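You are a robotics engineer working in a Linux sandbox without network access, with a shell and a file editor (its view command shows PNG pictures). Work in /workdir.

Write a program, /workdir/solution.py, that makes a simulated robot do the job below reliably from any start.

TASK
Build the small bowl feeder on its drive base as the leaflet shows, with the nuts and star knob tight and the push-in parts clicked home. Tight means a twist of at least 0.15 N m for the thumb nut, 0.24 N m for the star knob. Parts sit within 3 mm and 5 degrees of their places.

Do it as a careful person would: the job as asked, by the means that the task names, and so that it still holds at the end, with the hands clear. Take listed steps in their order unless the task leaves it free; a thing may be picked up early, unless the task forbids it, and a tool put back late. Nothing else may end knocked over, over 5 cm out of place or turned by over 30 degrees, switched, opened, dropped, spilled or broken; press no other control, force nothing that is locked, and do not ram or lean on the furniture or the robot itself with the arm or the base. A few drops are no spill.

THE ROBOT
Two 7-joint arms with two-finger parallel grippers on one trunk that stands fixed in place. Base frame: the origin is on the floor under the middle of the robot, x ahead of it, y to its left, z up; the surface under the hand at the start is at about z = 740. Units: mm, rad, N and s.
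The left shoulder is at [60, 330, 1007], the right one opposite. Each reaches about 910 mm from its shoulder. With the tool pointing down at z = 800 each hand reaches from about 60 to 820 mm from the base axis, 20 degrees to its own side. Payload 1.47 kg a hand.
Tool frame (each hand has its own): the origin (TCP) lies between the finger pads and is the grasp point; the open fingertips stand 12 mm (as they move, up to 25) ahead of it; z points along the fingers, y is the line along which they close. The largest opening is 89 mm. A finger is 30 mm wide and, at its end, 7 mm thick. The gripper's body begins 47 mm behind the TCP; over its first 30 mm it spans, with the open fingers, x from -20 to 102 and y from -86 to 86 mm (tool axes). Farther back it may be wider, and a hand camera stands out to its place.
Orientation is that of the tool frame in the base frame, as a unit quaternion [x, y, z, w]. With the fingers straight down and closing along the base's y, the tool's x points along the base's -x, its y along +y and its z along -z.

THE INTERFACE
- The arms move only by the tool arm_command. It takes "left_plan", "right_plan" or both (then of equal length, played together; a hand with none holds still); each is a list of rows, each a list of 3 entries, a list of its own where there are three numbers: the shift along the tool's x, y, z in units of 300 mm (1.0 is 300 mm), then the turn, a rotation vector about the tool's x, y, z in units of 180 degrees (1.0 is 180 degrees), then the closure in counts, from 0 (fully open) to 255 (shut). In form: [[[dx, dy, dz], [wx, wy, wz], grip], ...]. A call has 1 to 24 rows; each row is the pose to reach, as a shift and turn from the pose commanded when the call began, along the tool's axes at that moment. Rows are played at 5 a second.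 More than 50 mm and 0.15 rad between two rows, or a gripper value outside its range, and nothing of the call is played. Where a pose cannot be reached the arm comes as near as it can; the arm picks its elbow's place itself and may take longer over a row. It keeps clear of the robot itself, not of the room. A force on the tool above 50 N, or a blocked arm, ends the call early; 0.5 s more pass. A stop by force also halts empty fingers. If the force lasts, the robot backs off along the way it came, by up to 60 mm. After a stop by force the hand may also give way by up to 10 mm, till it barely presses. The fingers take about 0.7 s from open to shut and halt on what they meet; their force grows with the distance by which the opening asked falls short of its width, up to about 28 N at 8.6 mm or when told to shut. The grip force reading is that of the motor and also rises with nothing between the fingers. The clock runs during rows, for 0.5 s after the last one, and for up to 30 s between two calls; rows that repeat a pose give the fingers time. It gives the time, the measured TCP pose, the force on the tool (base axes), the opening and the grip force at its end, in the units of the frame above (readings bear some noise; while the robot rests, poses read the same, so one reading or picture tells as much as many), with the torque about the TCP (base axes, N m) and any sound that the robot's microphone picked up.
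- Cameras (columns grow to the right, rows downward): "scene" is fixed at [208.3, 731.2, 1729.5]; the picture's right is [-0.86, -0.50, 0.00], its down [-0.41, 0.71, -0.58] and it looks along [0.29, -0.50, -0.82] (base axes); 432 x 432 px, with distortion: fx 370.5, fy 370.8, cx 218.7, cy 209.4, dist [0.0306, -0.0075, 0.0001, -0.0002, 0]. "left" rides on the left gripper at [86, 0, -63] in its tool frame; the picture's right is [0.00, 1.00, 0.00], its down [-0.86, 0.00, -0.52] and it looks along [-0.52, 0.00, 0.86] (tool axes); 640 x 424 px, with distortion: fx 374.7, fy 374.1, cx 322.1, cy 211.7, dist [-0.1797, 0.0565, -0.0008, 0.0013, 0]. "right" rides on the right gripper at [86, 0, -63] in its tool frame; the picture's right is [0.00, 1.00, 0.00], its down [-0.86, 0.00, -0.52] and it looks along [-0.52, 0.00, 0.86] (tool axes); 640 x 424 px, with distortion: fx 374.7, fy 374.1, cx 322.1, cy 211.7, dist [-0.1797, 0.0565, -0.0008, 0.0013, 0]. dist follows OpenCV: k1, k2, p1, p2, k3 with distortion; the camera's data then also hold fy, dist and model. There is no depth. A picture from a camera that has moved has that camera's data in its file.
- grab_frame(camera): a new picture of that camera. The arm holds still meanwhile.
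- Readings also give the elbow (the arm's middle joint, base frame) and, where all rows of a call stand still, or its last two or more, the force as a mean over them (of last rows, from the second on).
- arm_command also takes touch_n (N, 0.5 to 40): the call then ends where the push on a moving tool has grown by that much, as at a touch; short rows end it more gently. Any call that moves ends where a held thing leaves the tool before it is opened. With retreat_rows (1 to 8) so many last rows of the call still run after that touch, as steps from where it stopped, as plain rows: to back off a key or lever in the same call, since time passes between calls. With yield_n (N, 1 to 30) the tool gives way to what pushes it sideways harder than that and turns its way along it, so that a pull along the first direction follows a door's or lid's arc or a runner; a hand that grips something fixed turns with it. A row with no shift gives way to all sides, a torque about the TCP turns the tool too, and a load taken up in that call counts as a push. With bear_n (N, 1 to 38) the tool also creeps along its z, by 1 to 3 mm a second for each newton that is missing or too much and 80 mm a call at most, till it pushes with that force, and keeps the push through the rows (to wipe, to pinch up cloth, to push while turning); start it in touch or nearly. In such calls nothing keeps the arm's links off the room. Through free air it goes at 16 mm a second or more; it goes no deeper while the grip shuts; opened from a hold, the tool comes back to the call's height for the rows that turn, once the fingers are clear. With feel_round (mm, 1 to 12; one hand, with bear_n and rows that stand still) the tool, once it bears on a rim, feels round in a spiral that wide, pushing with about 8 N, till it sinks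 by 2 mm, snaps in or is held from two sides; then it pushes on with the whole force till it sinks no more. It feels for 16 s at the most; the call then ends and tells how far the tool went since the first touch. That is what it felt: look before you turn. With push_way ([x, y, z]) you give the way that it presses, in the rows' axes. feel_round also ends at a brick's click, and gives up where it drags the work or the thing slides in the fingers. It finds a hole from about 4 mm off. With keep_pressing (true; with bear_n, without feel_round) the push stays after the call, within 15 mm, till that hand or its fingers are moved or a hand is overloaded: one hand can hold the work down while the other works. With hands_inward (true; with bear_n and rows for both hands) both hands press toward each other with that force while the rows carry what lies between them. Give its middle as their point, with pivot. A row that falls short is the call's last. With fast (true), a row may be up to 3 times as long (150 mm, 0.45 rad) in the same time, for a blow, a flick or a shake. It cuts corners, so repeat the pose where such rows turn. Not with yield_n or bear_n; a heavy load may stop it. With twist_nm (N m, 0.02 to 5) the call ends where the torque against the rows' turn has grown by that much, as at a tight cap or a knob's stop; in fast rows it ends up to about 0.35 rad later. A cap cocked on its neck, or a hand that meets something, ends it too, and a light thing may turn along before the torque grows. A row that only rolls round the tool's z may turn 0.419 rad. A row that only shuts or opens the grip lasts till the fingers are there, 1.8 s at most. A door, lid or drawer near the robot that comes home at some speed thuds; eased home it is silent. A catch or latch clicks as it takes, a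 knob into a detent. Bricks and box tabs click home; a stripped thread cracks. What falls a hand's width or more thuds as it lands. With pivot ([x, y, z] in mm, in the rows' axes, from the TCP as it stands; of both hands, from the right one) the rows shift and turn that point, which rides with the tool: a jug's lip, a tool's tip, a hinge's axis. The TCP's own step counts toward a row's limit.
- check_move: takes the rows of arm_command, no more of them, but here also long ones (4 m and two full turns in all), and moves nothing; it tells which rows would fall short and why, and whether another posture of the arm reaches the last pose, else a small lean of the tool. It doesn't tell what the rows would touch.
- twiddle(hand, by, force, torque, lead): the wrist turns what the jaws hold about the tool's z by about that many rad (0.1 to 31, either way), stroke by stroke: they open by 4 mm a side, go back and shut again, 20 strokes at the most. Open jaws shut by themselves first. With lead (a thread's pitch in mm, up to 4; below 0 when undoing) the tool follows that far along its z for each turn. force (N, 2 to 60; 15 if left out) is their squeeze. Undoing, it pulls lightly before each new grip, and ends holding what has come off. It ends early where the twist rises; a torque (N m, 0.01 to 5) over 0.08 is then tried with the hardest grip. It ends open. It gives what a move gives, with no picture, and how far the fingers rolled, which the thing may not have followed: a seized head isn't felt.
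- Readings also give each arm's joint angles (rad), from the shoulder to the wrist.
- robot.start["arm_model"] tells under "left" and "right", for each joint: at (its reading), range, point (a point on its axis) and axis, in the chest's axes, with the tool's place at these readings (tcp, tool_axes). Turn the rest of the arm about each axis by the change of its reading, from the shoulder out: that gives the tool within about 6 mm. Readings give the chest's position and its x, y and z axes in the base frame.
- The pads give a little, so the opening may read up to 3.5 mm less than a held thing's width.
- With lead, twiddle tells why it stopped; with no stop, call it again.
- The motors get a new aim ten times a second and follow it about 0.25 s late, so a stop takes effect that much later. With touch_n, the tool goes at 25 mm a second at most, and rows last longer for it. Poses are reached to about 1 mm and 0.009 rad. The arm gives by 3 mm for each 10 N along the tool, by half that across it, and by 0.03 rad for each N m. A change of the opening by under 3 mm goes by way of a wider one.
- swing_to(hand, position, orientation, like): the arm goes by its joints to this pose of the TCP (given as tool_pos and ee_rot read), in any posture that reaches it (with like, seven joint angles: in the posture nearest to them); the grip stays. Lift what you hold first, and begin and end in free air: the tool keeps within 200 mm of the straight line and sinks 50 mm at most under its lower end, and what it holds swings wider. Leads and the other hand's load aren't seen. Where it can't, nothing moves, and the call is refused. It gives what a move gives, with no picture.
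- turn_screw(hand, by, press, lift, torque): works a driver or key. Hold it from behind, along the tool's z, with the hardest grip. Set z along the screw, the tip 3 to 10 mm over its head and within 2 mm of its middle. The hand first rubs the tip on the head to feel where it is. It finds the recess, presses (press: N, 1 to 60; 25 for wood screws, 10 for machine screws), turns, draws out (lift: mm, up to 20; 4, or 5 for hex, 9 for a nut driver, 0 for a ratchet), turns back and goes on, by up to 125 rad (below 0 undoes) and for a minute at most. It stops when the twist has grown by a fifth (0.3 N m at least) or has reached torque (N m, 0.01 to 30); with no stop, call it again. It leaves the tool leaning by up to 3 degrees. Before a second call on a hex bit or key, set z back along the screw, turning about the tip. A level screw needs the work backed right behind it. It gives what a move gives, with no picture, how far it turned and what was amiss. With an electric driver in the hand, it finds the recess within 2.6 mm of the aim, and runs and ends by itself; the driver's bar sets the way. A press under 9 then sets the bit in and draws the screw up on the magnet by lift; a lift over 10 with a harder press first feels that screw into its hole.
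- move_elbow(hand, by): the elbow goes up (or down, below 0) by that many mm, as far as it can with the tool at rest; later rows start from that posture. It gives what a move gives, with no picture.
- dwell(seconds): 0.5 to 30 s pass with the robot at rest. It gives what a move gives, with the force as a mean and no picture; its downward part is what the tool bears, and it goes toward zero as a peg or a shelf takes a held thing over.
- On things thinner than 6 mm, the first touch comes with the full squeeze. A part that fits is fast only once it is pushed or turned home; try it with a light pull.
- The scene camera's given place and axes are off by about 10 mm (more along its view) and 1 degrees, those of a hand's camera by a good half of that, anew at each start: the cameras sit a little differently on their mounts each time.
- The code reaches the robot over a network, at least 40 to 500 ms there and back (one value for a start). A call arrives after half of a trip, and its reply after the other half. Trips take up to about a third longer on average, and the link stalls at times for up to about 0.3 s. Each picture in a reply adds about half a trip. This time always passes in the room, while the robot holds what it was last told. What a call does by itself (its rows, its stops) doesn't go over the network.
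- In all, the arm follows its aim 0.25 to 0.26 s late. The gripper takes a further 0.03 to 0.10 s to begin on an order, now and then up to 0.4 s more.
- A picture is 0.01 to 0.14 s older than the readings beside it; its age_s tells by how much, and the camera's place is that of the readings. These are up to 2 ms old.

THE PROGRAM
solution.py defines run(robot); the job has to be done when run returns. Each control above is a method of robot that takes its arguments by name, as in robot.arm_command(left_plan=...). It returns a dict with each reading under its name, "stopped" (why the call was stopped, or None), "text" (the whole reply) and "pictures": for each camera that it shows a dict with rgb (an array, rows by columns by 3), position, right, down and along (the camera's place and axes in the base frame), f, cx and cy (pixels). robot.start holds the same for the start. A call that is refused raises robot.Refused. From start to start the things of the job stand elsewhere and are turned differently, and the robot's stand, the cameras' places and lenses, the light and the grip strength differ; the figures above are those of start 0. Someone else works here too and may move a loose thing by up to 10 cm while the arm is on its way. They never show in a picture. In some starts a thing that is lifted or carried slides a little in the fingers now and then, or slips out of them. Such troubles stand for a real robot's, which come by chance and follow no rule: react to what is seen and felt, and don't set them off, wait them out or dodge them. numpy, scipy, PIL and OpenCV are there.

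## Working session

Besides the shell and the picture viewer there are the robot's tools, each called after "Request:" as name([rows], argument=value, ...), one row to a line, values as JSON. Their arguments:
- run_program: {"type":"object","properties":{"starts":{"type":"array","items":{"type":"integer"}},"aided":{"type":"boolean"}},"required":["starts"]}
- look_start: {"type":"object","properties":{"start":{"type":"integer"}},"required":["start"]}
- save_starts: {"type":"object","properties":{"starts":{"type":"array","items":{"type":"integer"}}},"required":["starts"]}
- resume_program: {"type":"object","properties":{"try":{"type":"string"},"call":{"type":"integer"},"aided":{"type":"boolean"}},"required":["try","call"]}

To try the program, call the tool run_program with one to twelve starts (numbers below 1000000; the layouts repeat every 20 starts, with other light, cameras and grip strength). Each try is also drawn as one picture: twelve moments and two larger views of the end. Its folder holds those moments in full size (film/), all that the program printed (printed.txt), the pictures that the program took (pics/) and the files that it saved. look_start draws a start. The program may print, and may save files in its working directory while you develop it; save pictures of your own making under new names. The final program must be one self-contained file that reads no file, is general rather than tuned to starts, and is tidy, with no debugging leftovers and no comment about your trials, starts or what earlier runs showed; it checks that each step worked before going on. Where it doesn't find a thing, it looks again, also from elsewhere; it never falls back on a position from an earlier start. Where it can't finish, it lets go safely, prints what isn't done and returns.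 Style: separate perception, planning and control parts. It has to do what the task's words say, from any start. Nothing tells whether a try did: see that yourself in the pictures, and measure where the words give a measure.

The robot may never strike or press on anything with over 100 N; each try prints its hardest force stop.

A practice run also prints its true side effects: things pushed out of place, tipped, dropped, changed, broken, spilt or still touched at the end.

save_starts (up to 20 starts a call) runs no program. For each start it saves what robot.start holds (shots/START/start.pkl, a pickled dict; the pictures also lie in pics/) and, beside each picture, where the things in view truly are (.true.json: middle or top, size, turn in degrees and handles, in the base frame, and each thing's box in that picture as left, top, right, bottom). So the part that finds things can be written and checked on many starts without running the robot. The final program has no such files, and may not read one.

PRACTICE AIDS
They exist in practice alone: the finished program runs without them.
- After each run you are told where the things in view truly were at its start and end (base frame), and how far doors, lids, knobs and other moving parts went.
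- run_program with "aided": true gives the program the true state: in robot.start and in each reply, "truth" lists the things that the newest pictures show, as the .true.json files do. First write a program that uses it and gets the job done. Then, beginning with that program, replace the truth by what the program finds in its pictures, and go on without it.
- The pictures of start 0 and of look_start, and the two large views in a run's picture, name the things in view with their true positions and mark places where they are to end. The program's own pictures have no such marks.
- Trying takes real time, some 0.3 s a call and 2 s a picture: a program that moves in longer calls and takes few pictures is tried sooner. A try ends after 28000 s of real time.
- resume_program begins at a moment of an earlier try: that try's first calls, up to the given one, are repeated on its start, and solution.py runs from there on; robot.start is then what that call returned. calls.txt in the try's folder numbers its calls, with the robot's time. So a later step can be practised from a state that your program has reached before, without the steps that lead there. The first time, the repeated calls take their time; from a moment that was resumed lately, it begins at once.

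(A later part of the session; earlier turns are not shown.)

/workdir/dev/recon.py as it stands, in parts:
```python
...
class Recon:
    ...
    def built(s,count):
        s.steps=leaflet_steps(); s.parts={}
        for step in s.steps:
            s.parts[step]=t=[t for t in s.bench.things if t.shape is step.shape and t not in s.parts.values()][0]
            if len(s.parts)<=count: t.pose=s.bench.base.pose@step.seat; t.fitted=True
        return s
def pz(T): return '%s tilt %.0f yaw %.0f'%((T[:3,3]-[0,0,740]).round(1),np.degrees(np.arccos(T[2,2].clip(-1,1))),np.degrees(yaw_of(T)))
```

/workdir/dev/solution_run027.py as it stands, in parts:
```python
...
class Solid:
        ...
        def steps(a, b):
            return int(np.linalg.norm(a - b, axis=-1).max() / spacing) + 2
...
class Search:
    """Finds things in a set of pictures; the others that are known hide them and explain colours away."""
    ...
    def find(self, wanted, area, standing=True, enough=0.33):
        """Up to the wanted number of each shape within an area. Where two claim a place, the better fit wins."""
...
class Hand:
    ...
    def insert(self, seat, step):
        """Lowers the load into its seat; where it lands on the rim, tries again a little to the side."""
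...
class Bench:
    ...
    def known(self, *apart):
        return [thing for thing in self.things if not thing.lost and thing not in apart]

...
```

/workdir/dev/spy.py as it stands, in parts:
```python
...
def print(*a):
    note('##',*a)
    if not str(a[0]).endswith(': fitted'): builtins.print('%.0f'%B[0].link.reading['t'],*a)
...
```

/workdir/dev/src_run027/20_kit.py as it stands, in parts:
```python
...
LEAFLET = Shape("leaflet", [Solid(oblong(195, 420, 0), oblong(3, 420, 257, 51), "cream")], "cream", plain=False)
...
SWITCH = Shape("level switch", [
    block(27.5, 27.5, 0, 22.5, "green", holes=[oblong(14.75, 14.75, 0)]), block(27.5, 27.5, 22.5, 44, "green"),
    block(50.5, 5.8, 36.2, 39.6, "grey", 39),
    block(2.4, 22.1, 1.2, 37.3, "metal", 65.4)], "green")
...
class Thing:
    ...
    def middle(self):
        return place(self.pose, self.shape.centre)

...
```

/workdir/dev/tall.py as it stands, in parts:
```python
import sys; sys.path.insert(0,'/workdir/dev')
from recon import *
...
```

View /tmp/a90.png

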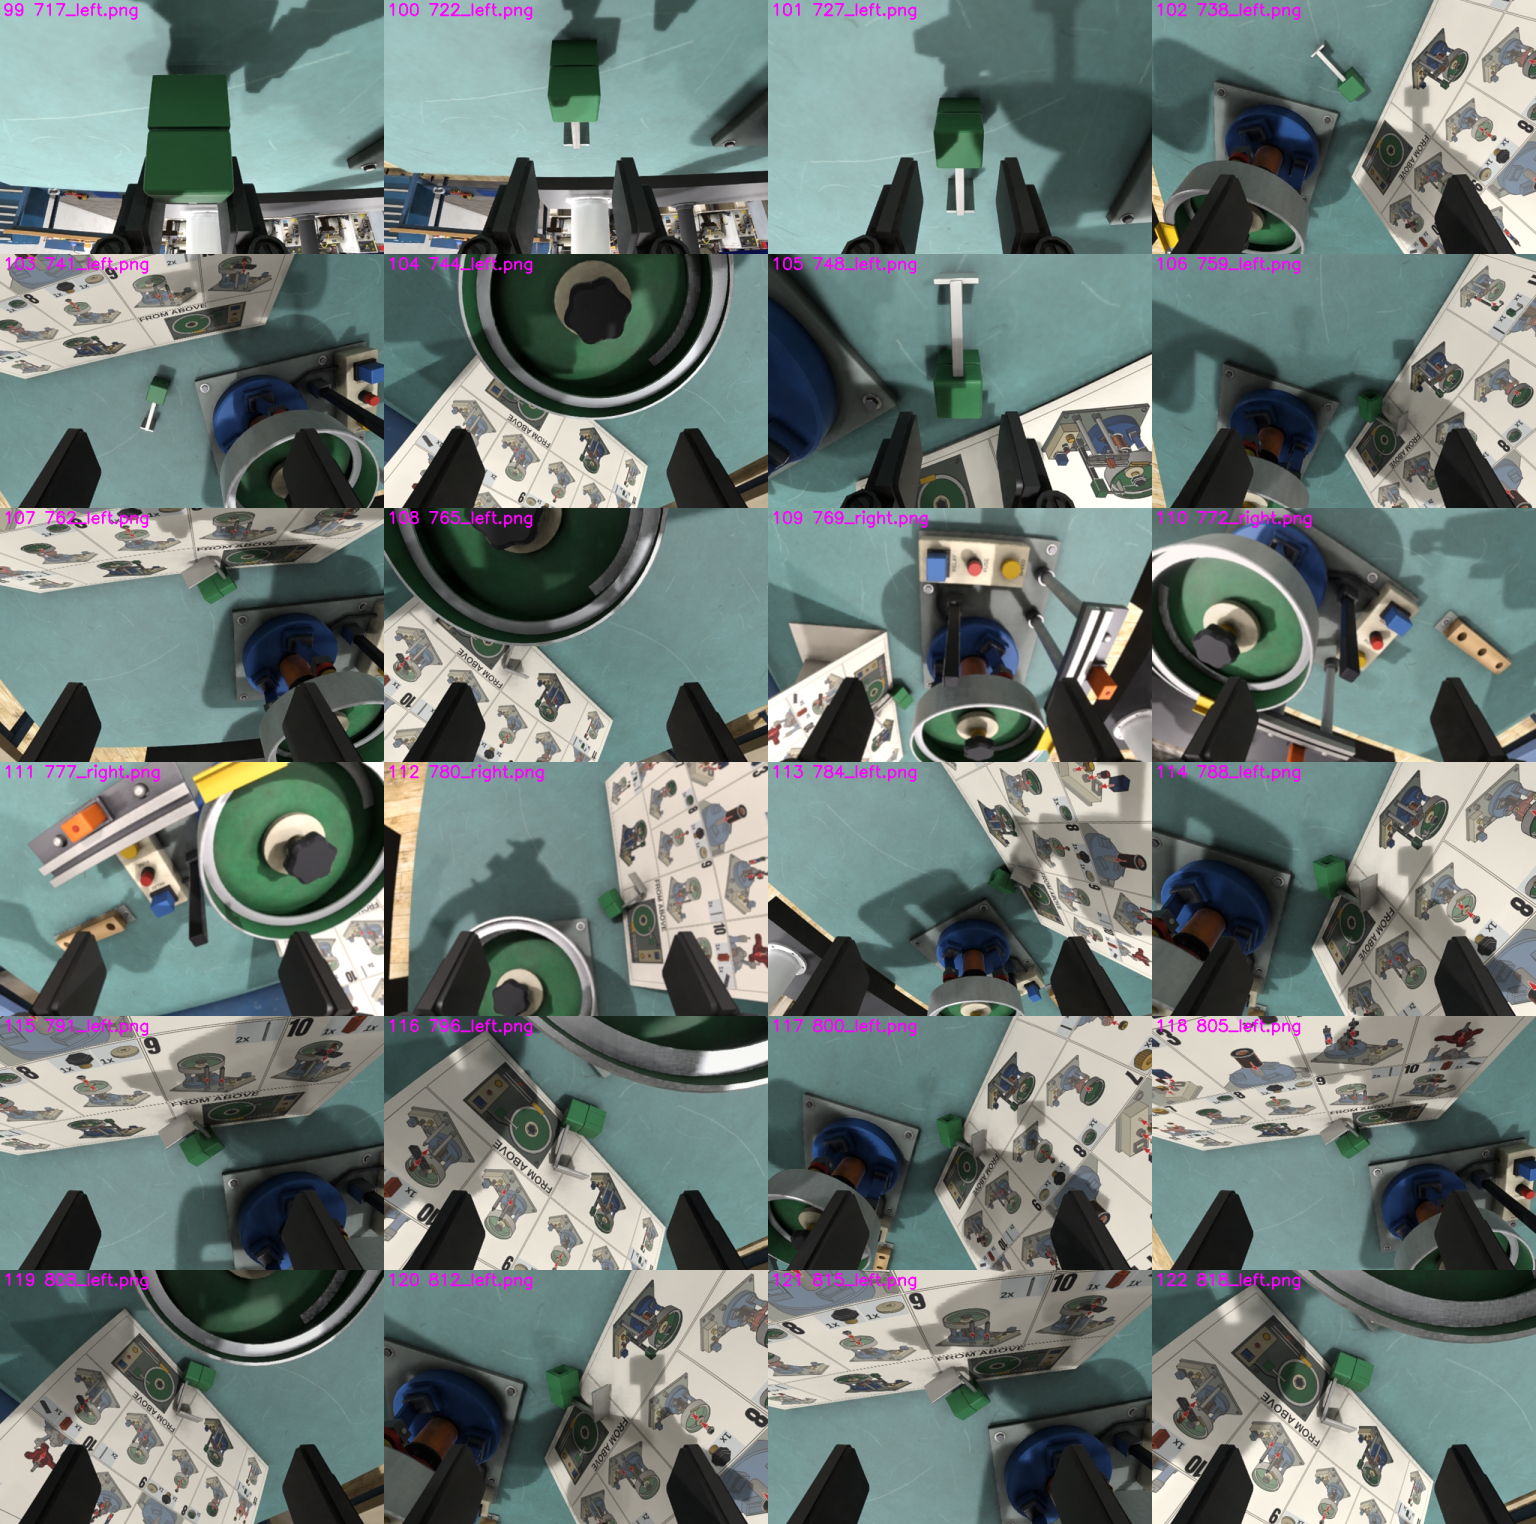

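View /tmp/a83.png

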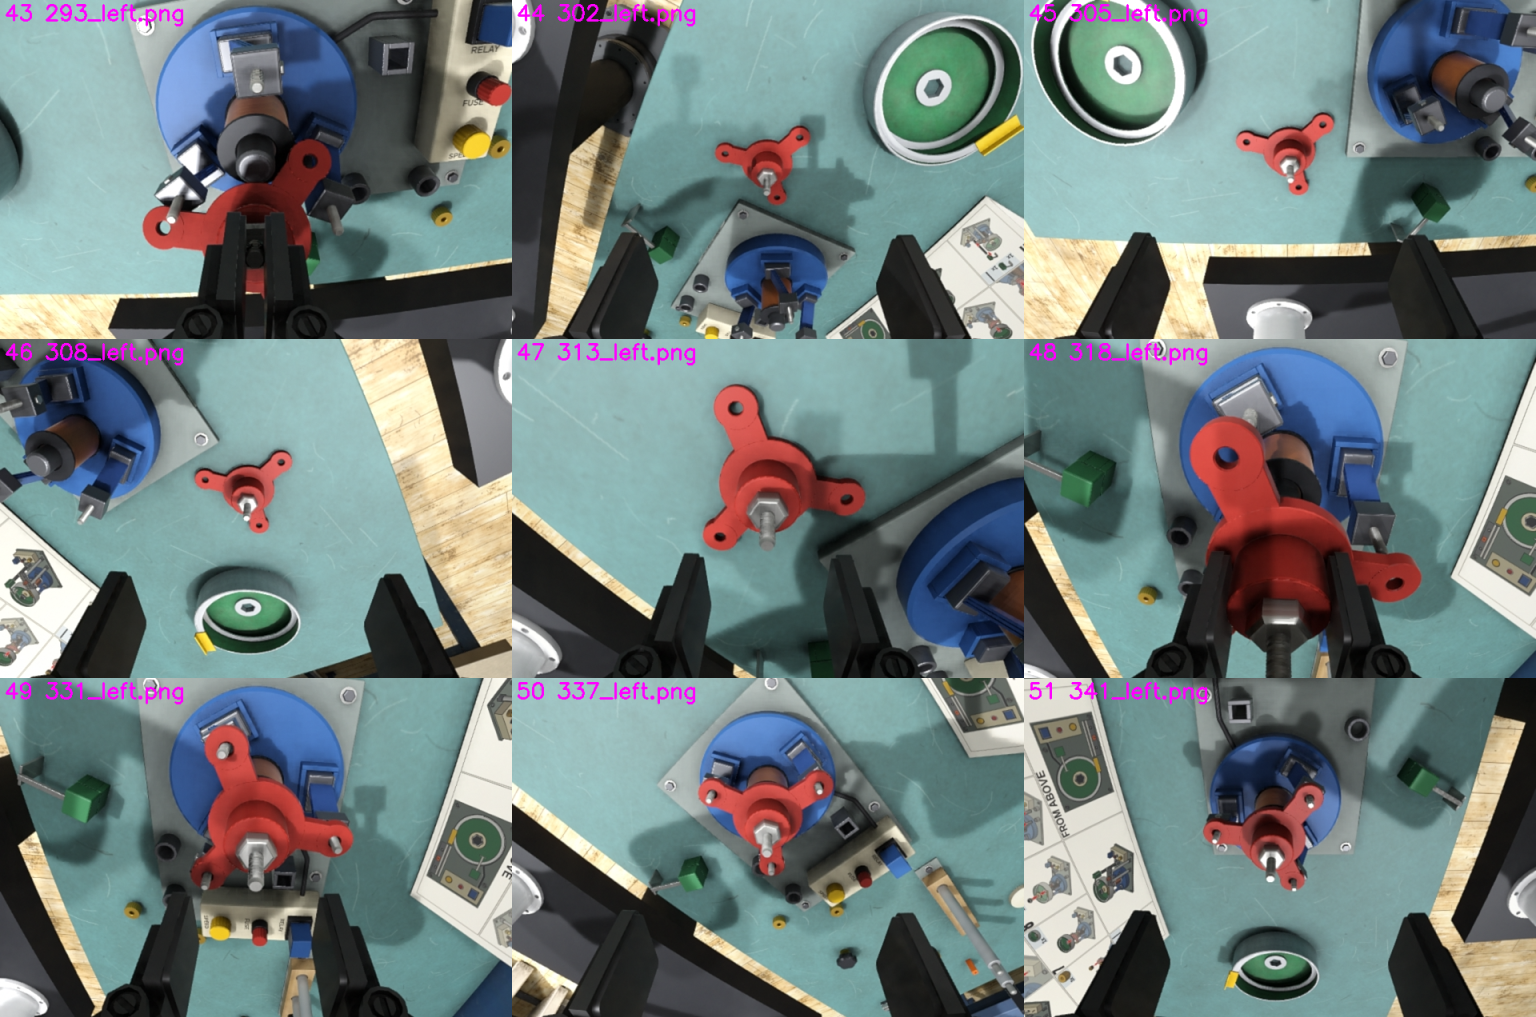

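```bash
cd /workdir && cat src/80_bench.py src/55_clearance.py
```

```text
# ======================================================================================
# The job
# ======================================================================================

class Bench:
    """What is known of the table and the things on it, and the looks that keep it true."""
    ROOM = np.array([[200.0, -800.0], [1060.0, 800.0]])
    # Parts are sought from the most telling to the least; those that look alike are sought together.
    GROUPS = [(FULL_RACK, BOWL, PLATE, COIL), (SPRING, SWITCH, RAIL, CONE), (RELAY, STAR, NUT, KNOB, SENSOR, FUSE)]

    def __init__(self, hands):
        self.hands, self.table, self.things, self.base = hands, self.ROOM, [], None
        self.finds = []         # lost parts as they have been found again

    def known(self, *apart):
        return [thing for thing in self.things if not thing.lost and thing not in apart]

    def route(self, hand, goal, opening):
        for things, headroom in ((self.things, 120), (self.things, 40), (self.known(), 120)):
            way = plan_route(hand.arm, Obstacles(things), self.table, hand.tool, goal, (hand.opening, opening), None, headroom)
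            if way is not None:
                return way
        return None

    def travel(self, hand, goal, opening=FULL_OPENING):
        """Takes an empty hand to a pose, once the other is out of the way."""
        for other in self.hands:
            if other is not hand:
                self.park(other)
        self.go(hand, goal, opening)

    def go(self, hand, goal, opening):
        way = self.route(hand, goal, opening)
        if way is None:
            raise Trouble(f"the {hand.side} hand has no clear way")
        if distance(hand.tool, way[0]) > 15 and opening > hand.opening + 5:
            hand.follow(way[:1])
        hand.aim_fingers(opening)
        if abs(hand.read("joint angles")[2]) > 0.45:
            hand.follow(way[:1], way[1:])
            hand.swing(way[-1])
            hand.follow([goal])
        else:
            hand.follow(way[:1], way[1:], [goal])

    def park(self, hand):
        if distance(hand.tool, hand.arm.waiting) > 20:
            try:
                self.go(hand, hand.arm.waiting, hand.opening)
            except Trouble:
                hand.play(straight(hand.tool, shifted(hand.tool, (TABLE_Z + 300 - hand.tool[2, 3]) * UP), 5), touch_n=10)
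                hand.swing(hand.arm.waiting)

    def overview(self):
        """Pictures of the whole table from above everything on it."""
        views = []
        for hand in self.hands:
            for y, facing in ((386, 1), (66, 1), (254, -1), (574, -1)):
                self.travel(hand, pointing_down([510, y * hand.arm.side, 1080], facing * hand.arm.side * PI / 2))
                views.append(hand.look())
        return views

    def looks_at(self, target, span, rolls=(2.1, 0.0, -2.1), hands=None, subject=None):
        """Pictures of a point from several sides, each by the first hand that can; of a subject, only where it shows."""
        views, obstacles = [], Obstacles(self.things)
        hands = hands or sorted(self.hands, key=lambda hand: np.linalg.norm(hand.arm.shoulder - target))

        def shows(tool):
            return subject is None or share_hidden(subject, (tool @ MOUNT)[:3, 3], self.known(subject)) < 0.6
        for roll in rolls:
            choices = ((hand, tool) for hand in hands for turned in (0, 0.45, -0.45)
                       for tool in viewpoints(hand.arm, obstacles, target, span, roll * hand.arm.side + turned)
                       if shows(tool) and self.route(hand, tool, FULL_OPENING) is not None)
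            for hand, tool in itertools.islice(choices, 1):
                self.travel(hand, tool)
                views.append(hand.look())
        return views

    def second_looks(self):
        """Pictures of the table's quarters from other sides than in the overview."""
        corners = self.table.mean(0) + np.ptp(self.table, axis=0) * np.array([[-1, 1], [1, 1], [1, -1], [-1, -1]]) / [5, 4]
        return [view for corner in corners for view in self.looks_at(np.r_[corner, TABLE_Z], 400, (2.5, -0.5))]

    def find_base(self):
        """Finds the table and the drive base, and learns from the base how the cameras sit. Gives the pictures."""
        views = []
        for looks in (self.overview, self.second_looks):
            views += looks()
            table, leaflet = find_bench(views)
            self.table, self.things = self.ROOM if table is None else table, [leaflet] if leaflet else []
            for self.base in Search(views, self.table, self.things).find({BASE: 1}, self.table, enough=0.2):
                calibrate([self.base], views, [], (16, 10, 6, 2))
                block_over = Thing(Shape("tall things", [block(*np.ptp(self.table, axis=0), 0, 185, "any")], "any"),
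                                   upright(*self.table.mean(0), TABLE_Z))
                self.things += [block_over]
                for hand in self.hands[::-1]:
                    views += self.looks_at(place(self.base.pose, (-10, -45, 0)), 350, hands=[hand])
                calibrate([self.base], views, [], (16, 10, 6, 4, 2, 1.5, 1))
                self.table, leaflet = find_bench(views)
                self.things = [self.base, leaflet] if leaflet else [self.base]
                return views
        raise Trouble("the drive base is nowhere to be seen")

    def survey(self):
        """Finds all that is on the table. A part that is not seen stays on the list as lost."""
        views, lacking = self.find_base(), {FULL_RACK: 1, **LOOSE}
        for looks in (list, self.second_looks):
            if any(lacking.values()):
                views += looks()
                search = Search(views, self.table, self.things)
                for group in self.GROUPS:
                    for thing in search.find({shape: lacking[shape] for shape in group if lacking[shape]}, self.table):
                        self.things.append(thing)
                        lacking[thing.shape] -= 1
        calibrate([thing for thing in self.things if thing.shape.plain], views,
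                  [thing for thing in self.things if not thing.shape.plain], (2, 1, 1))
        for rack in [thing for thing in self.things if thing.shape is FULL_RACK]:
            rack.shape = RACK
            self.things += [Thing(shape, rack.pose @ at) for shape, at in IN_RACK]
        missing = [shape for shape, _ in IN_RACK] * lacking.pop(FULL_RACK) + [shape for shape in lacking for _ in range(lacking[shape])]
        self.things += [Thing(shape, upright(*self.table.mean(0), TABLE_Z), lost=True) for shape in missing]

    def relocate(self, part):
        """Looks for a lost part: round where it was last known, from more sides, and then all over the table.

        What has been taken for it twice in vain may be something else, and counts only if nothing better turns up."""
        last = np.r_[part.middle[:2].clip(self.table[0] + 60, self.table[1] - 60), TABLE_Z + 30]
        last[2] += (Obstacles(self.known()).height(last, 22) - TABLE_Z) / 2
        anywhere = self.table - [[part.shape.extent, 0], [0, 0]]
        near = np.array([last[:2] - 250, last[:2] + 250]).clip(*anywhere)
        doubted = [a for a, b in itertools.combinations(self.finds, 2)
                   if a.shape is b.shape is part.shape and np.linalg.norm(a.middle - b.middle) < 6]
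        others, trusted = [thing for thing in self.things if thing is not part], self.known()
        views, part.fitted = [], False
        for looks, area in ((partial(self.looks_at, last, 340), near),
                            (partial(self.looks_at, last, 400, (-1.1, 1.1), self.hands[::-1]), anywhere),
                            (self.overview, anywhere), (self.second_looks, anywhere),
                            (partial(self.round_feeder, 260, (2.5, 1.5, 0.5, -0.5, -1.5, -2.5)), anywhere)):
            views += looks()
            self.check_parts(trusted, views, last)
            for found in Search(views, self.table, others + doubted).find({part.shape: 1}, area, standing=False, enough=0.25):
                if not (found.standing and found.score > Search.SURE):
                    views += self.looks_at(found.middle, 200 + part.shape.radius, subject=found)
                    found = Search(best_views(views, found, 5), self.table, others).identify(part.shape, found.middle, False, [found])
                if found.score > 0.36:
                    self.finds.append(found)
                    part.pose, part.score, part.lost = found.pose, found.score, False
                    return self.check_parts([thing for thing in trusted if thing.lost], views, last)
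        found = refine(part, best_views(views, part, 5), self.known(), ON_TABLE if part.standing else FREE)
        part.pose, part.score, part.lost = found.pose, found.score, found.score < 0.33 or found.seen < 300

    def round_feeder(self, span, rolls):
        return self.looks_at(place(self.base.pose, (-10, -60, 80)), span, rolls)

    def check_parts(self, things, views, spot):
        """Marks parts round a spot as lost if they should show in the pictures and do not, and else as not lost."""
        for thing in things:
            if thing.shape in PINCHES and not thing.captive and np.hypot(*(thing.middle - spot)[:2]) < 220:
                seen = refine(thing, best_views(views, thing, 3), self.known(thing), np.array([1, 1, 1, 0, 0, 0.02]), doubts=(2, 1))
                thing.lost = seen.seen > 250 and seen.score < 0.17

    def confirm(self, part, hand):
        """Looks at a part that the hand is about to grip, and corrects its pose. Gives the correction."""
        views, others = [hand.look()], self.known(part)
        if part.standing:
            seen = refine(part, views, others, doubts=(8, 4, 2, 1.5, 1, 1))
        else:
            seen = refine(part, views, others, np.array([2, 2, 0, 0, 0, 0]), pose(part.middle))
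        if seen.score < 0.3:
            part.lost = True
            raise Trouble(f"the {part.shape.name} is not where it was")
        if other_way := reversed_fit(seen, views, others):
            part.pose = other_way.pose
            raise Trouble(f"the {part.shape.name} lies the other way round")
        correction, part.pose = seen.pose @ inverse(part.pose), seen.pose
        return correction
LEAST_GAPS = np.array([0.8, 1.5, 3, 4, 4, 5, 5, 8, 5, 6, 5])       # round each of the hand's boxes
AMPLE_GAP = 23.0


def crowding(gaps):
    """The cost of the gaps round the hand's boxes. It rises steeply under the least, which are for when nothing else will do."""
    cost = 1.5 * (1 - gaps / (2.5 * LEAST_GAPS + 3)).clip(0) + 10 * (1 - gaps / LEAST_GAPS).clip(0)
    return np.where((gaps >= np.maximum(0.8, LEAST_GAPS / 3)).all(-1), cost.sum(-1), np.inf)


@cache
def hand_points(opening, spacing=np.inf):
    """For each of the hand's boxes its corners, or a lattice of points through it, in the tool's frame."""
    lattices = [np.array(list(itertools.product(*(np.linspace(low, high, int((high - low) / spacing) + 2)
                                                  for low, high in box.reshape(3, 2))))) for box in gripper_boxes(opening)]
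    return [np.vstack([points, points * [1, -1, 1]]) for points in lattices]


def table_gaps(tools, width):
    """How high each of the hand's boxes stays above the table, from open to shut on a width."""
    corners = np.hstack([hand_points(width), hand_points(width + SPARE_OPENING)])
    return np.einsum("nj,bkj->nbk", tools[:, 2, :3], corners).min(2) + tools[:, 2, 3:] - TABLE_Z


def box_distances(points, opening):
    """How far each of some points in the tool's frame is from each of the hand's boxes."""
    boxes, points = gripper_boxes(opening)[..., None], (points[:, 0], np.abs(points[:, 1]), points[:, 2])
    return np.sqrt(sum(np.maximum(boxes[:, 2 * k] - along, along - boxes[:, 2 * k + 1]).clip(0) ** 2 for k, along in enumerate(points)))


def box_gaps(points, opening):
    """How near points in the tool's frame come to each of the hand's boxes, up to where it ceases to matter."""
    return box_distances(points[points[:, 2] < fingertip(opening) + 8], opening).min(1, initial=AMPLE_GAP)


class Obstacles:
    """The surfaces that a hand has to keep off, as points and as a map of heights.

    A lost thing may still be where it was last known, so it stays on the map."""
    CELL, CORNER, CELLS = 4.0, np.array([0.0, -900.0]), np.array([300, 450])
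    CUBE, LINK_RADIUS = 16.0, 46.0

    def __init__(self, things):
        skins = {thing: place(thing.pose, thing.shape.skin) for thing in things}
        self.points = np.vstack([skin for thing, skin in skins.items() if not thing.lost] + [np.zeros((1, 3))])
        self.maps = {0: np.full(self.CELLS, TABLE_Z, np.float32)}
        for skin in skins.values():
            np.maximum.at(self.maps[0], self.cells(skin), skin[:, 2])

    def cells(self, points):
        return tuple(np.moveaxis(((points[..., :2] - self.CORNER) / self.CELL).clip(0, self.CELLS - 1).astype(int), -1, 0))

    def height(self, points, within):
        """The height of the tallest thing within a distance of each point."""
        if within not in self.maps:
            size = 2 * round(within / self.CELL) + 1
            self.maps[within] = cv2.dilate(self.maps[0], cv2.getStructuringElement(cv2.MORPH_ELLIPSE, (size, size)))
        return self.maps[within][self.cells(points)]

    @cached_property
    def cubes(self):
        """The middles of the cubes of the room that hold points, and the number of each point's cube."""
        cubes = self.points // self.CUBE
        _, firsts, numbers = np.unique(cubes @ [1, 1e3, 1e6], return_index=True, return_inverse=True)
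        return (cubes[firsts] + 0.5) * self.CUBE, numbers

    def gaps(self, tool, opening):
        (middles, numbers), into = self.cubes, inverse(tool)
        near = box_distances(place(into, middles), opening).min(0) < AMPLE_GAP + self.CUBE * np.sqrt(0.75)
        return box_gaps(place(into, self.points[near[numbers]]), opening)

    @cached_property
    def tree(self):
        return KDTree(self.points[::2], balanced_tree=False)

    def link_gaps(self, arm, joints):
        """For each posture, how far the forearm and the wrist's cross joint keep clear, up to 30 mm."""
        _, points, axes = arm.forward(joints)
        wrist, forearm, cross = points[:, 5], axes[:, 4], axes[:, 5]
        forearm = forearm * ((points[:, 3] - wrist) * forearm).sum(1, keepdims=True)
        spine = np.vstack([np.linspace(wrist, wrist + forearm, 14), np.linspace(wrist - 35 * cross, wrist + 35 * cross, 4)])
        gaps = np.minimum(self.tree.query(spine, distance_upper_bound=self.LINK_RADIUS + 30)[0], spine[..., 2] - TABLE_Z)
        return (gaps.min(0) - self.LINK_RADIUS).clip(max=30)


def straight(start, goal, step, turn_step=0.12):
    """Poses along the direct way, the goal included."""
    turn = rotation_vector(inverse(start) @ goal)
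    count = max(1, int(np.ceil(max(distance(start, goal) / step, np.linalg.norm(turn) / turn_step))))
    return [shifted(start @ pose(turn=turn * k / count), (goal[:3, 3] - start[:3, 3]) * k / count)
            for k in range(1, count + 1)]


def paced(way, step):
    """A way as poses that are at most a step, and a row's turn, apart."""
    dense = [way[0]] + [tool for start, goal in itertools.pairwise(way) for tool in straight(start, goal, 4, 0.02)]
    rows = dense[:1]
    for tool, following in itertools.pairwise(dense):
        if distance(rows[-1], following) > step or np.linalg.norm(rotation_vector(inverse(rows[-1]) @ following)) > 0.13:
            rows.append(tool)
    return rows[1:] + dense[-1:]


def sweep(arm, start, goal, bulge, easing):
    """Poses round the shoulder from one pose to another, swerving aside and leaning less on the way."""
    ends = np.array([[*arm.polar(tool), *rotation_vector(upright(yaw=-tool_yaw(tool)) @ tool @ pose(turn=(0, -PI, 0))), tool[2, 3]]
                     for tool in (start, goal)])
    chord, change = goal[:3, 3] - start[:3, 3], np.abs(ends[1] - ends[0])
    turning = change[0] + change[2] + change[3:6].sum() + 3 * easing * np.abs(ends[:, 3:6]).max()
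    count = int((np.hypot(*chord[:2]) + 2 * abs(bulge)) / 20 + turning / 0.1) + 2
    way, arch = np.linspace(*ends, count), np.sin(np.linspace(0, PI, count))[:, None]
    bearing, reach, roll = way[:, :3].T
    positions = np.c_[arm.shoulder[0] + reach * np.cos(bearing), arm.shoulder[1] + reach * np.sin(bearing), way[:, 6]]
    turns = (Rotation.from_rotvec(np.outer(bearing + roll + PI, UP)) * Rotation.from_rotvec(way[:, 3:6] * (1 - easing * arch))
             * Rotation.from_rotvec([0, PI, 0]))
    return poses_of(turns.as_matrix(), positions + bulge * arch * unit(np.cross(UP, chord)))


def lifted(way, needs):
    """A way raised to the heights that it needs, in one climb and one descent."""
    along = np.r_[0, np.cumsum(np.linalg.norm(np.diff(way[:, :2, 3], axis=0), axis=1))]
    needs = needs.copy()
    needs[[0, -1]] = np.maximum(needs, way[:, 2, 3])[[0, -1]]
    needs = np.minimum(np.maximum.accumulate(needs), np.maximum.accumulate(needs[::-1])[::-1])
    way = way.copy()
    way[:, 2, 3] = (needs - 1.3 * np.abs(along[:, None] - along)).max(1)
    return way


def plan_route(arm, obstacles, table, start, goal, openings, load=None, headroom=120.0):
    """The way between two poses, each with its opening, without the upright legs at its ends; None if there is none.

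    An empty hand keeps some headroom over the table, and tips where it would not reach so far.
    A load goes low and round things where it can, so that it would not fall far."""
    widths = sorted({round(width) for width in np.linspace(*openings, 3)})
    body = np.vstack(hand_points(widths[-1], 22.0) + [box for width in widths[:-1] for box in hand_points(width, 22.0)[:3]])
    if load:
        body, headroom = np.vstack([body, place(load.pose, load.shape.skin[::4]), place(load.pose, load.shape.corners)]), 0
    side, over = (14, load.shape.clearance) if load else (22, 22)
    routes = []
    for easing, bulge in itertools.product((0, 1), (0, 60, -60, 130, -130, 220, -220)):
        if abs(bulge) > 0.7 * distance(start, goal):
            continue
        way = sweep(arm, start, goal, bulge, easing)
        points = body @ way[:, :3, :3].mT + way[:, None, :3, 3]
        floor = np.maximum(obstacles.height(points, side) + over, TABLE_Z + headroom)
        way = lifted(way, way[:, 2, 3] + (floor - points[..., 2]).max(1))
        track = np.concatenate([[start], way, [goal]]) @ (load.pose if load else np.eye(4))
        track, harm = track[:, :3, 3], 1.0
        if load:
            near_edge = ((track[:, :2] < table[0] + 70) | (track[:, :2] > table[1] - 70)).any(1)
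            harm = (1 + (track[:, 2] - TABLE_Z) / 100 + 2 * (obstacles.height(track, side) > TABLE_Z + 5) + 2 * near_edge)[1:]
        routes.append((np.sum(harm * np.linalg.norm(np.diff(track, axis=0), axis=1)) * (1 + easing), way))
    for _, way in sorted(routes, key=lambda route: route[0]):
        far, way = arm.overreach(way) > 0, arm.tipped(way, 0.0 if load else 0.35)
        joints, possible = arm.solve(way)
        legs = straight(start, way[0], 20)[1:], straight(goal, way[-1], 20)[1:]
        if (possible[1:].all() and np.abs(np.diff(joints, axis=0)).max() < 0.7 and obstacles.link_gaps(arm, joints)[1:].min() > 0
                and all(obstacles.gaps(tool, width).min() > 6 for tool in way[far] for width in widths)
                and all(obstacles.gaps(tool, opening).min() > 0.5 for leg, opening in zip(legs, openings) for tool in leg)):
            return way
    return None


def viewpoints(arm, obstacles, target, span, roll):
    """Poses that the arm can take with its camera aimed at a point, from about a span away."""
    bearing = np.arctan2(*(target - arm.shoulder)[1::-1])
    tools = []
    for farther, lean in itertools.product((0, 60, 120), (0, -0.25, 0.2, -0.5, 0.45, -0.8)):
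        tool = pointing_down((0, 0, 0), bearing + PI + roll, lean)
        tools.append(shifted(tool, target - place(tool @ MOUNT, (0, 0, span + farther))))
    tools = np.array(tools)
    points = np.vstack(hand_points(FULL_OPENING, 22.0)) @ tools[:, :3, :3].mT + tools[:, None, :3, 3]
    clear = (points[..., 2] - obstacles.height(points, 22).clip(TABLE_Z + 70)).min(1) > 25
    return tools[arm.solve(tools)[1] & clear]
```

```bash
cd /workdir && cat src/40_search.py; grep -n "SWITCH\|LEAFLET\|PLATE" src/2*.py | cut -c1-260; cat src/25_gripper.py
```

```text
def best_views(views, thing, count=4):
    """The pictures that show most of a thing, and from nearest."""
    points = place(thing.pose, thing.shape.corners[::max(1, len(thing.shape.corners) // 24)])

    def merit(view):
        shown = view.inside(view.project(points), 4) & ~hidden(points, view.eye, view.fingers)
        return shown.mean() / np.linalg.norm(view.eye - thing.middle)
    return [view for view in sorted(views, key=merit, reverse=True)[:count] if merit(view) > 0]


def firmness(colour):
    """How surely a face shows its colour; bare metal mirrors what is round it."""
    return 0.3 if colour in ("metal", "grey") else 0.7


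@cache
class Dots:
    """Dots spread over a shape's faces, with the sides from which each can be seen."""
    SIDES = Rotation.from_euler("yz", np.c_[np.arccos(np.linspace(-0.99, 0.99, 120)), 2.4 * np.arange(120)]).apply(UP)

    def __init__(self, shape):
        chance, whole = np.random.default_rng(0), Thing(shape, np.eye(4))
        corners, normals, colours = map(np.array, zip(*(
            ([ring.mean(0), ring[k - 1], ring[k]], normal, colour) for solid in shape.solids
            for ring, normal, colour in solid.faces() if colour in COLOURS for k in range(len(ring)))))
        areas = np.linalg.norm(np.cross(corners[:, 1] - corners[:, 0], corners[:, 2] - corners[:, 0]), axis=1)
        shares = areas / [np.sqrt(areas[colours == colour].sum()) for colour in colours]
        picks = chance.choice(len(areas), 260 + int(1.5 * shape.extent), p=shares / shares.sum())
        points = np.einsum("nk,nkj->nj", chance.dirichlet([1, 1, 1], len(picks)), corners[picks])
        seen = np.array([~hidden(points, shape.centre + 2000 * side, whole) & (normals[picks] @ side > -0.2)
                         for side in self.SIDES])
        keep = seen.mean(0) > 0.03
        for hole in (hole for solid in shape.solids for hole in solid.holes if solid.closed):
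            keep &= (abs(points[:, 2] - hole[0, 2]) > 0.01) | (np.linalg.norm(points - hole.mean(0), axis=1) > np.ptp(hole, axis=0)[:2].min() / 2)
        self.points, self.normals, self.seen = np.float32(points[keep]), np.float32(normals[picks[keep]]), seen[:, keep]
        self.inks = np.array([INKS.index(colour) for colour in colours[picks[keep]]])
        self.firmness = np.float32([firmness(colour) for colour in colours[picks[keep]]])
        self.keyed, self.centre = self.points[self.inks == INKS.index(shape.key)], shape.centre

    def agreement(self, poses, sketches):
        """For each pose, the evidence that its visible dots gather, and how much of them is seen."""
        gathered, shown = np.zeros((2, len(poses)))
        for sketch in sketches:
            frames = np.float32(sketch.into @ poses)
            turns, shifts = frames[:, :3, :3], frames[:, :3, 3]
            away = np.einsum("ni,nij->nj", shifts, turns) + self.centre
            sight = np.float32(-unit(away))
            cells, visible = sketch.cells(self.points @ turns.transpose(0, 2, 1) + shifts[:, None])
            weights = (sight @ self.normals.T).clip(0) * (self.seen[(sight @ self.SIDES.T).argmax(1)] & visible)
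            sharpness = min(1.0, 350 / np.linalg.norm(away, axis=1).mean()) ** 2 * 4 / len(self.points)
            gathered += sharpness * (weights * sketch.evidence(cells, self.inks, self.firmness)).sum(1)
            shown += sharpness * weights.sum(1)
        return gathered, shown


def with_colours(thing, sketches):
    """A fitted thing with a score that covers its colours as well as its edges."""
    gathered, shown = Dots(thing.shape).agreement(thing.pose[None], sketches)
    return replace(thing, score=0.65 * thing.score + 0.35 * gathered[0] / (shown[0] + 0.25))


def refine_hanging(gripped, view, sketch, others, sagging):
    """The pose of a slender part that hangs from the fingers. Only its ends tell how it has slid or swung."""
    pivot, head = upright(*place(view.tool, 12 * UP), yaw_of(view.tool)), gripped.shape.height * UP

    def fit(slide, swing, leeway):
        start = Thing(gripped.shape.ends, pivot @ pose(turn=(0, swing, 0)) @ pose(-slide * UP) @ inverse(pivot) @ gripped.pose)
        seen = refine(start, [view], others, np.array([0.3, 0.5, 2, 0.01, leeway, 0.01]), pivot, (2.5, 2, 1.5, 1))
        return with_colours(seen, [sketch]).score - 0.3 * abs(swing), seen.pose
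    merit, best = max((fit(slide, swing, 0.03) for slide in range(0, 30, 4) for swing in np.linspace(-0.25, 0.25, 11)),
                      key=lambda found: found[0])
    slid = np.linalg.norm(place(best, head) - place(gripped.pose, head)) > 4
    return best if merit > fit(0, 0, 0.005)[0] + (0.08 if slid else 0.0 if sagging else 0.15) else gripped.pose


def refine_held(load, view, table, others, sagging):
    """Fits a part in the fingers. It may have slid down, spun or swung there, but that takes clear signs unless it sags."""
    gripped, pivot = replace(load, pose=view.tool @ load.pose), upright(*view.tool[:3, 3], yaw_of(view.tool))
    sketch = Sketch(view, table, others)
    if load.shape.slender and gripped.pose[2, 2] > 0.9 and view.inside(view.project(gripped.pose[:3, 3]), 30):
        return replace(load, pose=inverse(view.tool) @ refine_hanging(gripped, view, sketch, others, sagging))

    def apart(a, b):
        return np.linalg.norm(place(a.pose, load.shape.corners) - place(b.pose, load.shape.corners), axis=1).max()

    def best_fit(starts, leeway):
        return max((with_colours(refine(start, [view], others, np.array(leeway), pivot, doubts), [sketch]) for start in starts
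                    for doubts in ((12, 8, 5, 3, 2, 1.5, 1, 1), (4, 3, 2, 1.5, 1, 1))), key=lambda fit: fit.score)
    slid = max((with_colours(fit, [sketch]) for fit in refine_height(gripped, [view], others, (0, -4, -8, -13, -18))
                if fit.pose[2, 3] < gripped.pose[2, 3] + 3), default=replace(gripped, score=0.0),
               key=lambda fit: fit.score - 0.003 * apart(fit, gripped))
    spins = (-0.16, -0.08, 0.08, 0.16) if load.shape.fold and PINCHES[load.shape][0].axis == "round" else ()
    turned = best_fit([gripped, slid] + [replace(slid, pose=slid.pose @ upright(yaw=spin)) for spin in spins],
                      [3, 0.5, 3, 0.05, 0.12, 0.06] if sagging else [0.05, 0.05, 1, 0.01, 0.12, 0.06 if spins else 0.01])
    covered = share_hidden(gripped, view.eye, others) > 0.3
    if sagging or turned.score > slid.score + 0.08 and apart(turned, slid) > 3.5 and not covered:
        seen = max(turned, slid, key=lambda fit: fit.score)
    else:
        seen = slid if apart(slid, gripped) > 2 else replace(slid, pose=gripped.pose)
    if seen.score < 0.25:
        swings = [pivot @ pose((0, 0, -6), (0, angle, 0)) @ inverse(pivot) @ gripped.pose for angle in np.linspace(-1.2, 1.2, 9)]
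        swung = best_fit([replace(load, pose=swing) for swing in swings], [5, 0.3, 5, 0.01, 0.2, 0.01])
        seen = swung if swung.score > max(seen.score, 0) + 0.15 else seen if seen.score > 0.22 else replace(seen, pose=gripped.pose)
    return replace(seen, pose=inverse(view.tool) @ seen.pose)


def fit_colours(shape, spot, sketches, rests):
    """The best few poses round a spot by their colours: on the table with one of some sides down, or else any way round."""
    dots, chance = Dots(shape), np.random.default_rng(0)
    may_shift, may_turn = ([1, 1, 1], [1, 1, 1]) if rests is None else ([1, 1, 0], [0, 0, shape.fold > 0 or len(rests) > 1])

    def posed(turns, middles):
        return poses_of(turns.as_matrix(), middles - turns.apply(shape.centre))

    def merit(turns, middles):
        poses = posed(turns, middles)
        sunk = TABLE_Z - poses[:, 2, 3] - (poses[:, 2, :3] @ dots.points.T).min(1)
        return dots.agreement(poses, sketches)[0] - 0.05 * (sunk - 1).clip(0)

    if rests is None:
        count, turns = 3000, Rotation.from_quat(chance.normal(size=(3000, 4)))
    else:
        count = 500 if len(rests) == 1 else 2000
        turns = Rotation.from_rotvec(chance.uniform(-PI, PI, (count, 3)) * may_turn) * turned_down(rests[np.arange(count) % len(rests)])
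    middles = spot + chance.normal(0, 3, (count, 3)) - turns.apply(chance.choice(dots.keyed, count) - shape.centre)
    if rests is not None:
        middles[:, 2] = TABLE_Z - (turns.as_matrix()[:, 2] @ (shape.corners - shape.centre).T).min(1)
    merits = merit(turns, middles)
    for boldness, kept in zip(np.geomspace(1, 0.12, 12), np.geomspace(count / 30, count / 120 + 4, 12).astype(int)):
        parents = np.repeat(np.argsort(-merits)[:kept], 16)
        steps = boldness * chance.normal(size=(2, len(parents), 3)) * (np.arange(len(parents)) % 16 > 0)[:, None]
        turns = Rotation.from_rotvec(0.25 * steps[0] * may_turn) * turns[parents]
        middles = middles[parents] + (2 + 0.08 * shape.extent) * steps[1] * may_shift
        merits = merit(turns, middles)
        best = merits.reshape(kept, 16).argmax(1) + 16 * np.arange(kept)
        turns, middles, merits = turns[best], middles[best], merits[best]
    found = []
    for k in np.argsort(-merits):
        thing = Thing(shape, posed(turns, middles)[k])
        if merits[k] > 0.7 * merits.max() > 0 and all(thing.deviation(other.pose)[1] > 0.45 for other in found):
            found.append(thing)
    return found[:4]


def grid(area, cell):
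    return np.dstack(np.meshgrid(*(np.arange(low, high, cell) for low, high in area.T), [0.0])[:3])


def patches(shape, sketches, area, levels):
    """Places where the pictures agree that a shape's key colour lies, the likeliest first."""
    cell, size = 3.0, min(np.ptp(Dots(shape).keyed, axis=0)[:2].min(), 120.0)
    points, votes = grid(area, cell), []
    for level in levels:
        gathered, shown = np.zeros((2, *points.shape[:2]), np.float32)
        for sketch in sketches:
            cells, visible = sketch.cells(place(sketch.into, points + level * UP))
            gathered += visible * sketch.evidence(cells, INKS.index(shape.key), 0.2)
            shown += visible
        gathered, shown = (cv2.GaussianBlur(sums, (0, 0), max(2.4, size / 4) / cell) for sums in (gathered, shown))
        votes.append(gathered / (shown + 1))
    best, span = np.max(votes, 0), 2 * int(0.7 * shape.radius / cell) + 3
    peaks = (best == cv2.dilate(best, np.ones((span, span)))) & (best > 0.01)
    return (points[peaks] + np.array(levels)[np.argmax(votes, 0)[peaks], None] * UP)[np.argsort(-best[peaks])]


def overlap(a, b):
    """Whether two things would take up the same room."""
    small, large = sorted((a, b), key=lambda thing: thing.shape.extent)
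    points = place(inverse(large.pose) @ small.pose, 0.7 * small.shape.skin[::3] + 0.3 * small.shape.centre)
    return np.any([(points @ solid.normals.T < solid.offsets).all(1) for solid in large.shape.solids], 0).mean() > 0.15


class Search:
    """Finds things in a set of pictures; the others that are known hide them and explain colours away."""
    SURE = 0.55

    def __init__(self, views, table, others):
        self.views, self.table, self.others = views, table, list(others)
        self.known = [thing for thing in others if not thing.lost]
        self.sketches = {view: Sketch(view, table, self.known) for view in views}

    @cached_property
    def surfaces(self):
        return KDTree(np.vstack([place(thing.pose, thing.shape.skin) for thing in self.others] + [np.zeros((1, 3))]))

    def afloat(self, thing):
        """Whether a thing would hang in the air, clear of the table and of where the others were last known."""
        return thing.elevation > 6 and self.surfaces.query(place(thing.pose, thing.shape.skin), distance_upper_bound=8)[0].min() > 8

    def identify(self, shape, spot, standing, hints=()):
        """The likeliest pose of a shape at a spot, known to stand on the table or not. Its score covers colours and edges."""
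        views = best_views(self.views, Thing(shape, pose(spot - shape.centre)), 5)
        sketches, fits = [self.sketches[view] for view in views], []

        def polish(guesses, leeway, doubts=(2.5, 2, 1.5, 1, 1)):
            for guess in guesses:
                lying = leeway is ON_TABLE and not guess.standing
                edges = refine(guess, views, self.known, leeway, pose(guess.middle) if lying else None, doubts)
                thing = with_colours(edges, sketches)
                thing.score = thing.score * min(1.0, thing.seen / (4 * shape.extent)) - 0.15 * self.afloat(thing)
                fits.append((thing, edges.score, leeway is ON_TABLE))

        def ranked():
            usual = np.mean([fit[0].seen for fit in fits] or 1) + 1
            merits = [thing.score + 0.04 * resting + 0.65 * (edges - 0.3) * (thing.seen / usual - 1) for thing, edges, resting in fits]
            return [fits[k][0] for k in np.argsort(merits)[::-1]] + [Thing(shape, pose(spot), 0.0)]
        polish(hints, FREE)
        for rests in [-UP[None]] if standing else [-UP[None], shape.rests, None]:
            guesses, leeway = fit_colours(shape, spot, sketches, rests), FREE if rests is None else ON_TABLE
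            polish(guesses, leeway)
            if 0.1 < ranked()[0].score < 0.65:
                polish(guesses, leeway, (10, 6, 4, 2, 1.5, 1, 1))
        if not standing:
            spun = ranked()[0].pose @ [upright(yaw=yaw) for yaw in np.arange(72) * PI / 36]
            best_spun = Thing(shape, spun[Dots(shape).agreement(spun, sketches)[0].argmax()])
            polish(ranked()[0].reversals() + [best_spun] * (shape.fold == 1), FREE, (5, 3, 2, 1.5, 1, 1))
            polish([laid for thing in ranked()[:4] if thing.elevation < 10 for laid in thing.laid()], ON_TABLE, (5, 3, 2, 1.5, 1, 1))
        elif shape.fold == 1:
            polish(ranked()[0].reversals()[2:], ON_TABLE, (5, 3, 2, 1.5, 1, 1))
        return ranked()[0]

    def candidates(self, shape, count, area, standing):
        heights = Dots(shape).keyed[:, 2]
        levels = [min(40.0, (heights.mean() + heights.max()) / 2)] if standing else np.arange(6, 215, 8)
        found = []
        for spot in patches(shape, self.sketches.values(), area, TABLE_Z + np.array(levels))[:count + 4]:
            sure = [thing for thing in found if thing.score > self.SURE]
            if len(sure) <= count and all(np.linalg.norm(thing.middle - spot) > shape.extent for thing in sure):
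                found.append(self.identify(shape, spot, standing))
        return found

    def find(self, wanted, area, standing=True, enough=0.33):
        """Up to the wanted number of each shape within an area. Where two claim a place, the better fit wins."""
        found, lacking = [], dict(wanted)
        candidates = [thing for shape, count in wanted.items() for thing in self.candidates(shape, count, area, standing)]
        for thing in sorted(candidates, key=lambda thing: -thing.score):
            if lacking[thing.shape] and thing.score > enough and not any(overlap(thing, other) for other in self.known + found):
                lacking[thing.shape] -= 1
                found.append(thing)
        for thing, sketch in itertools.product(found, self.sketches.values()):
            sketch.draw(thing)
        self.known += found
        return found


def find_bench(views):
    """The area of the table and the leaflet on it, from where any picture shows bare table."""
    cell, room = 4.0, np.array([[100.0, -800.0], [1060.0, 800.0]])
    points = grid(room, cell) + TABLE_Z * UP
    votes, shown = np.zeros((2, *points.shape[:2]))
    for sketch in (Sketch(view, room, []) for view in views):
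        cells, visible = sketch.cells(place(sketch.into, points))
        votes, shown = votes + visible * sketch.fits[0].take(cells) / 255, shown + visible
    bare = cv2.morphologyEx(np.uint8(votes > 0.25 * shown + 0.1), cv2.MORPH_OPEN, None)
    count, _, boxes, _ = cv2.connectedComponentsWithStats(bare)
    if count < 2:
        return None, None
    left, top, width, height, _ = boxes[1 + boxes[1:, 4].argmax()]
    table = room[0] + cell * np.array([[left, top], [left + width, top + height]])
    leaflet, around = Thing(LEAFLET, np.eye(4), 0.0), grid(cell * np.array([[-64, -64], [65, 65]]), cell)
    for yaw in np.radians(np.arange(-90, 90, 2)):
        x, y, _ = np.moveaxis(place(upright(yaw=-yaw), around), 2, 0)
        inside = (abs(x) < 97) & (abs(y) < 210)
        front, sides = (abs(x + 105) < 8) & (abs(y) < 210), (abs(x + 37) < 60) & (abs(abs(y) - 218) < 8)
        weights = np.float32(front / front.sum() / 2 + sides / sides.sum() / 2 - 2 * inside / inside.sum())
        _, score, _, (column, row) = cv2.minMaxLoc(cv2.filter2D(np.float32(bare), -1, weights, borderType=cv2.BORDER_CONSTANT))
        if score > leaflet.score:
            leaflet = Thing(LEAFLET, upright(*points[row, column], yaw), score)
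    return table, leaflet if leaflet.score > 0.5 else None
src/20_kit.py:64:LEAFLET = Shape("leaflet", [Solid(oblong(195, 420, 0), oblong(3, 420, 257, 51), "cream")], "cream", plain=False)
src/20_kit.py:74:PLATE = Shape("armature plate", [
src/20_kit.py:97:SWITCH = Shape("level switch", [
src/20_kit.py:106:LOOSE = {BOWL: 1, PLATE: 1, COIL: 1, SPRING: 3, SWITCH: 1, RELAY: 1, RAIL: 1, CONE: 1, STAR: 1, NUT: 3, KNOB: 1,
src/22_leaflet.py:24:    PLATE: [Pinch((0, 0, 23), "round", 37.6, 11)],
src/22_leaflet.py:35:    SWITCH: [Pinch((0, 0, 30), "y", 27.5, 12), Pinch((0, 0, 16), "x", 27.5, 8), Pinch((0, 0, 22), "z", 44, 8),
src/22_leaflet.py:66:    plate = Step(PLATE, upright(0, 0, 116, np.radians(-7.67)), 21.5, tuple(springs))
src/22_leaflet.py:76:    switch = Step(SWITCH, upright(35, -105, 170, PI / 2), 22, (post,))
FULL_OPENING = 88.8
FINGER_HALF_WIDTH = 15.5
SPARE_OPENING = 10.0        # how much wider than a part the fingers open round it


def fingertip(opening):
    """How far the fingertips stand ahead of the TCP; they swing on links."""
    return np.sqrt(55.0 ** 2 - (opening / 2 - 9.0) ** 2) - 30.3


def gripper_boxes(opening):
    """The hand as boxes in the tool's frame: x from, to, y from, to, z from, to; mirrored in y."""
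    y, z, x = opening / 2, fingertip(opening), FINGER_HALF_WIDTH
    return np.array([
        [-x, x, y, y + 7, z - 11, z], [-x, x, y, y + 13.5, z - 42, z - 11], [-x, x, y - 2, y + 18, z - 55, z - 42],
        [-13, 13, y - 2, y + 30, z - 90, z - 50], [-13, 13, y - 2, y + 51, z - 100, z - 59],
        [-25, 25, -55, 55, -90, -47], [-33, 33, -56, 56, -120, -90], [-42, 42, -56, 56, -290, -120],
        [-56, -28, -25, 25, -122, -85], [70, 114, -20, 20, -105, -58], [30, 90, -8, 8, -135, -90]])


def finger_shape(opening):
    """The two fingers, in the tool's frame."""
    return Shape("fingers", [block(x1 - x0, y1 - y0, z0, z1, "dark", (x0 + x1) / 2, side * (y0 + y1) / 2)
                             for x0, x1, y0, y1, z0, z1 in gripper_boxes(opening)[:3] + [-1, 1, 0, 3, 0, 1]
                             for side in (-1, 1)], "dark", plain=False)
```

```bash
cd /workdir && export OMP_NUM_THREADS=1; cat dev/fake.py | head -50; sed -n 97,100p src/20_kit.py; sed -n 35,37p src/22_leaflet.py; cat > /tmp/r90.py <<'E'
import sys; sys.path.insert(0,'/workdir/dev')
from recon import *
r=Recon('027_start90').built(19)
part=r.parts[r.steps[-1]]; others=r.bench.known(part)
print([ (t.shape.name,pz(t.pose)) for t in others if t.shape is LEAFLET], r.bench.table)
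res={}
for ks in ((102,103,104),(106,107,108),(114,115,116),(120,121,122)):
    views=[r[k] for k in ks]
    f=Search(views,r.bench.table,others).find({SWITCH:1},r.bench.table,standing=False,enough=0.1)
    for t in f: print(ks,pz(t.pose),t.middle.round(),round(t.score,2)); res[ks]=t.pose
pickle.dump(res,open('/tmp/r90.pkl','wb'))
E
time python /tmp/r90.py
```

```text
from off import *
class Fake:
    def __init__(s,n):
        s.start=pickle.load(open('/workdir/shots/%d/start.pkl'%(n%20),'rb'))
def builder(n,things,table):
    b=Builder(Fake(n)); b.link.reading=dict(b.link.reading)
    for h in b.hands.values():
        b.link.reading[h.side+'_tool_pos']=h.arm.waiting[:3,3]; b.link.reading[h.side+'_ee_rot']=Rotation.from_matrix(h.arm.waiting[:3,:3]).as_quat()
    b.bench.things=things; b.bench.table=table; b.bench.base=[t for t in things if t.shape is BASE][0]
    for step in b.steps:
        c=[t for t in things if t.shape is step.shape and t.fitted and distance(t.pose,b.bench.base.pose@step.seat)<8]
        if c: b.parts[step]=c[0]
    return b
def from_run(name,pic=None):
    m=pickle.load(open('/workdir/runs/%s/meta.pkl'%name,'rb'))[-1 if pic is None else pic-1]
    return builder(int(name.split('start')[1]),[Thing(BYNAME[a],p,fitted=c) for a,p,c,d in m['things'] if a in BYNAME],m['table'])
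def lean(T): return round(np.degrees(np.arccos(-T[2,2].clip(-1,1)))*np.sign(-T[2,0] or 1))
def show(b,step,part):
    t0=time.time()
    p,s=b.choose(step,part)
    if p: return '%s cost %.1f grip %.1f lean %d skew %d %s %.1fs'%('seat' if s else 'table',p.cost,p.grasp.cost,lean(p.pick),np.degrees(np.arcsin(p.pick[2,1])),b.hands[p.arm].side[0],time.time()-t0)
    return 'NONE %.1fs'%(time.time()-t0)
SWITCH = Shape("level switch", [
    block(27.5, 27.5, 0, 22.5, "green", holes=[oblong(14.75, 14.75, 0)]), block(27.5, 27.5, 22.5, 44, "green"),
    block(50.5, 5.8, 36.2, 39.6, "grey", 39),
    block(2.4, 22.1, 1.2, 37.3, "metal", 65.4)], "green")
    SWITCH: [Pinch((0, 0, 30), "y", 27.5, 12), Pinch((0, 0, 16), "x", 27.5, 8), Pinch((0, 0, 22), "z", 44, 8),
             *[Pinch((0, y, 24), "x", 27.5, 4, firm=False) for y in (8, -8)]],
}
[('leaflet', '[784. 276.   0.] tilt 0 yaw -2')] [[ 264. -600.]
 [ 984.  704.]]
(102, 103, 104) [622.5 251.5   0. ] tilt 0 yaw 148 [600. 266. 762.] 0.65
(106, 107, 108) [658.1 234.4  20. ] tilt 89 yaw 27 [683. 223. 781.] 0.45
(120, 121, 122) [658.1 234.4  19.8] tilt 89 yaw 27 [683. 223. 780.] 0.47
real	1m2.493s
user	1m2.040s
sys	0m0.716s
```

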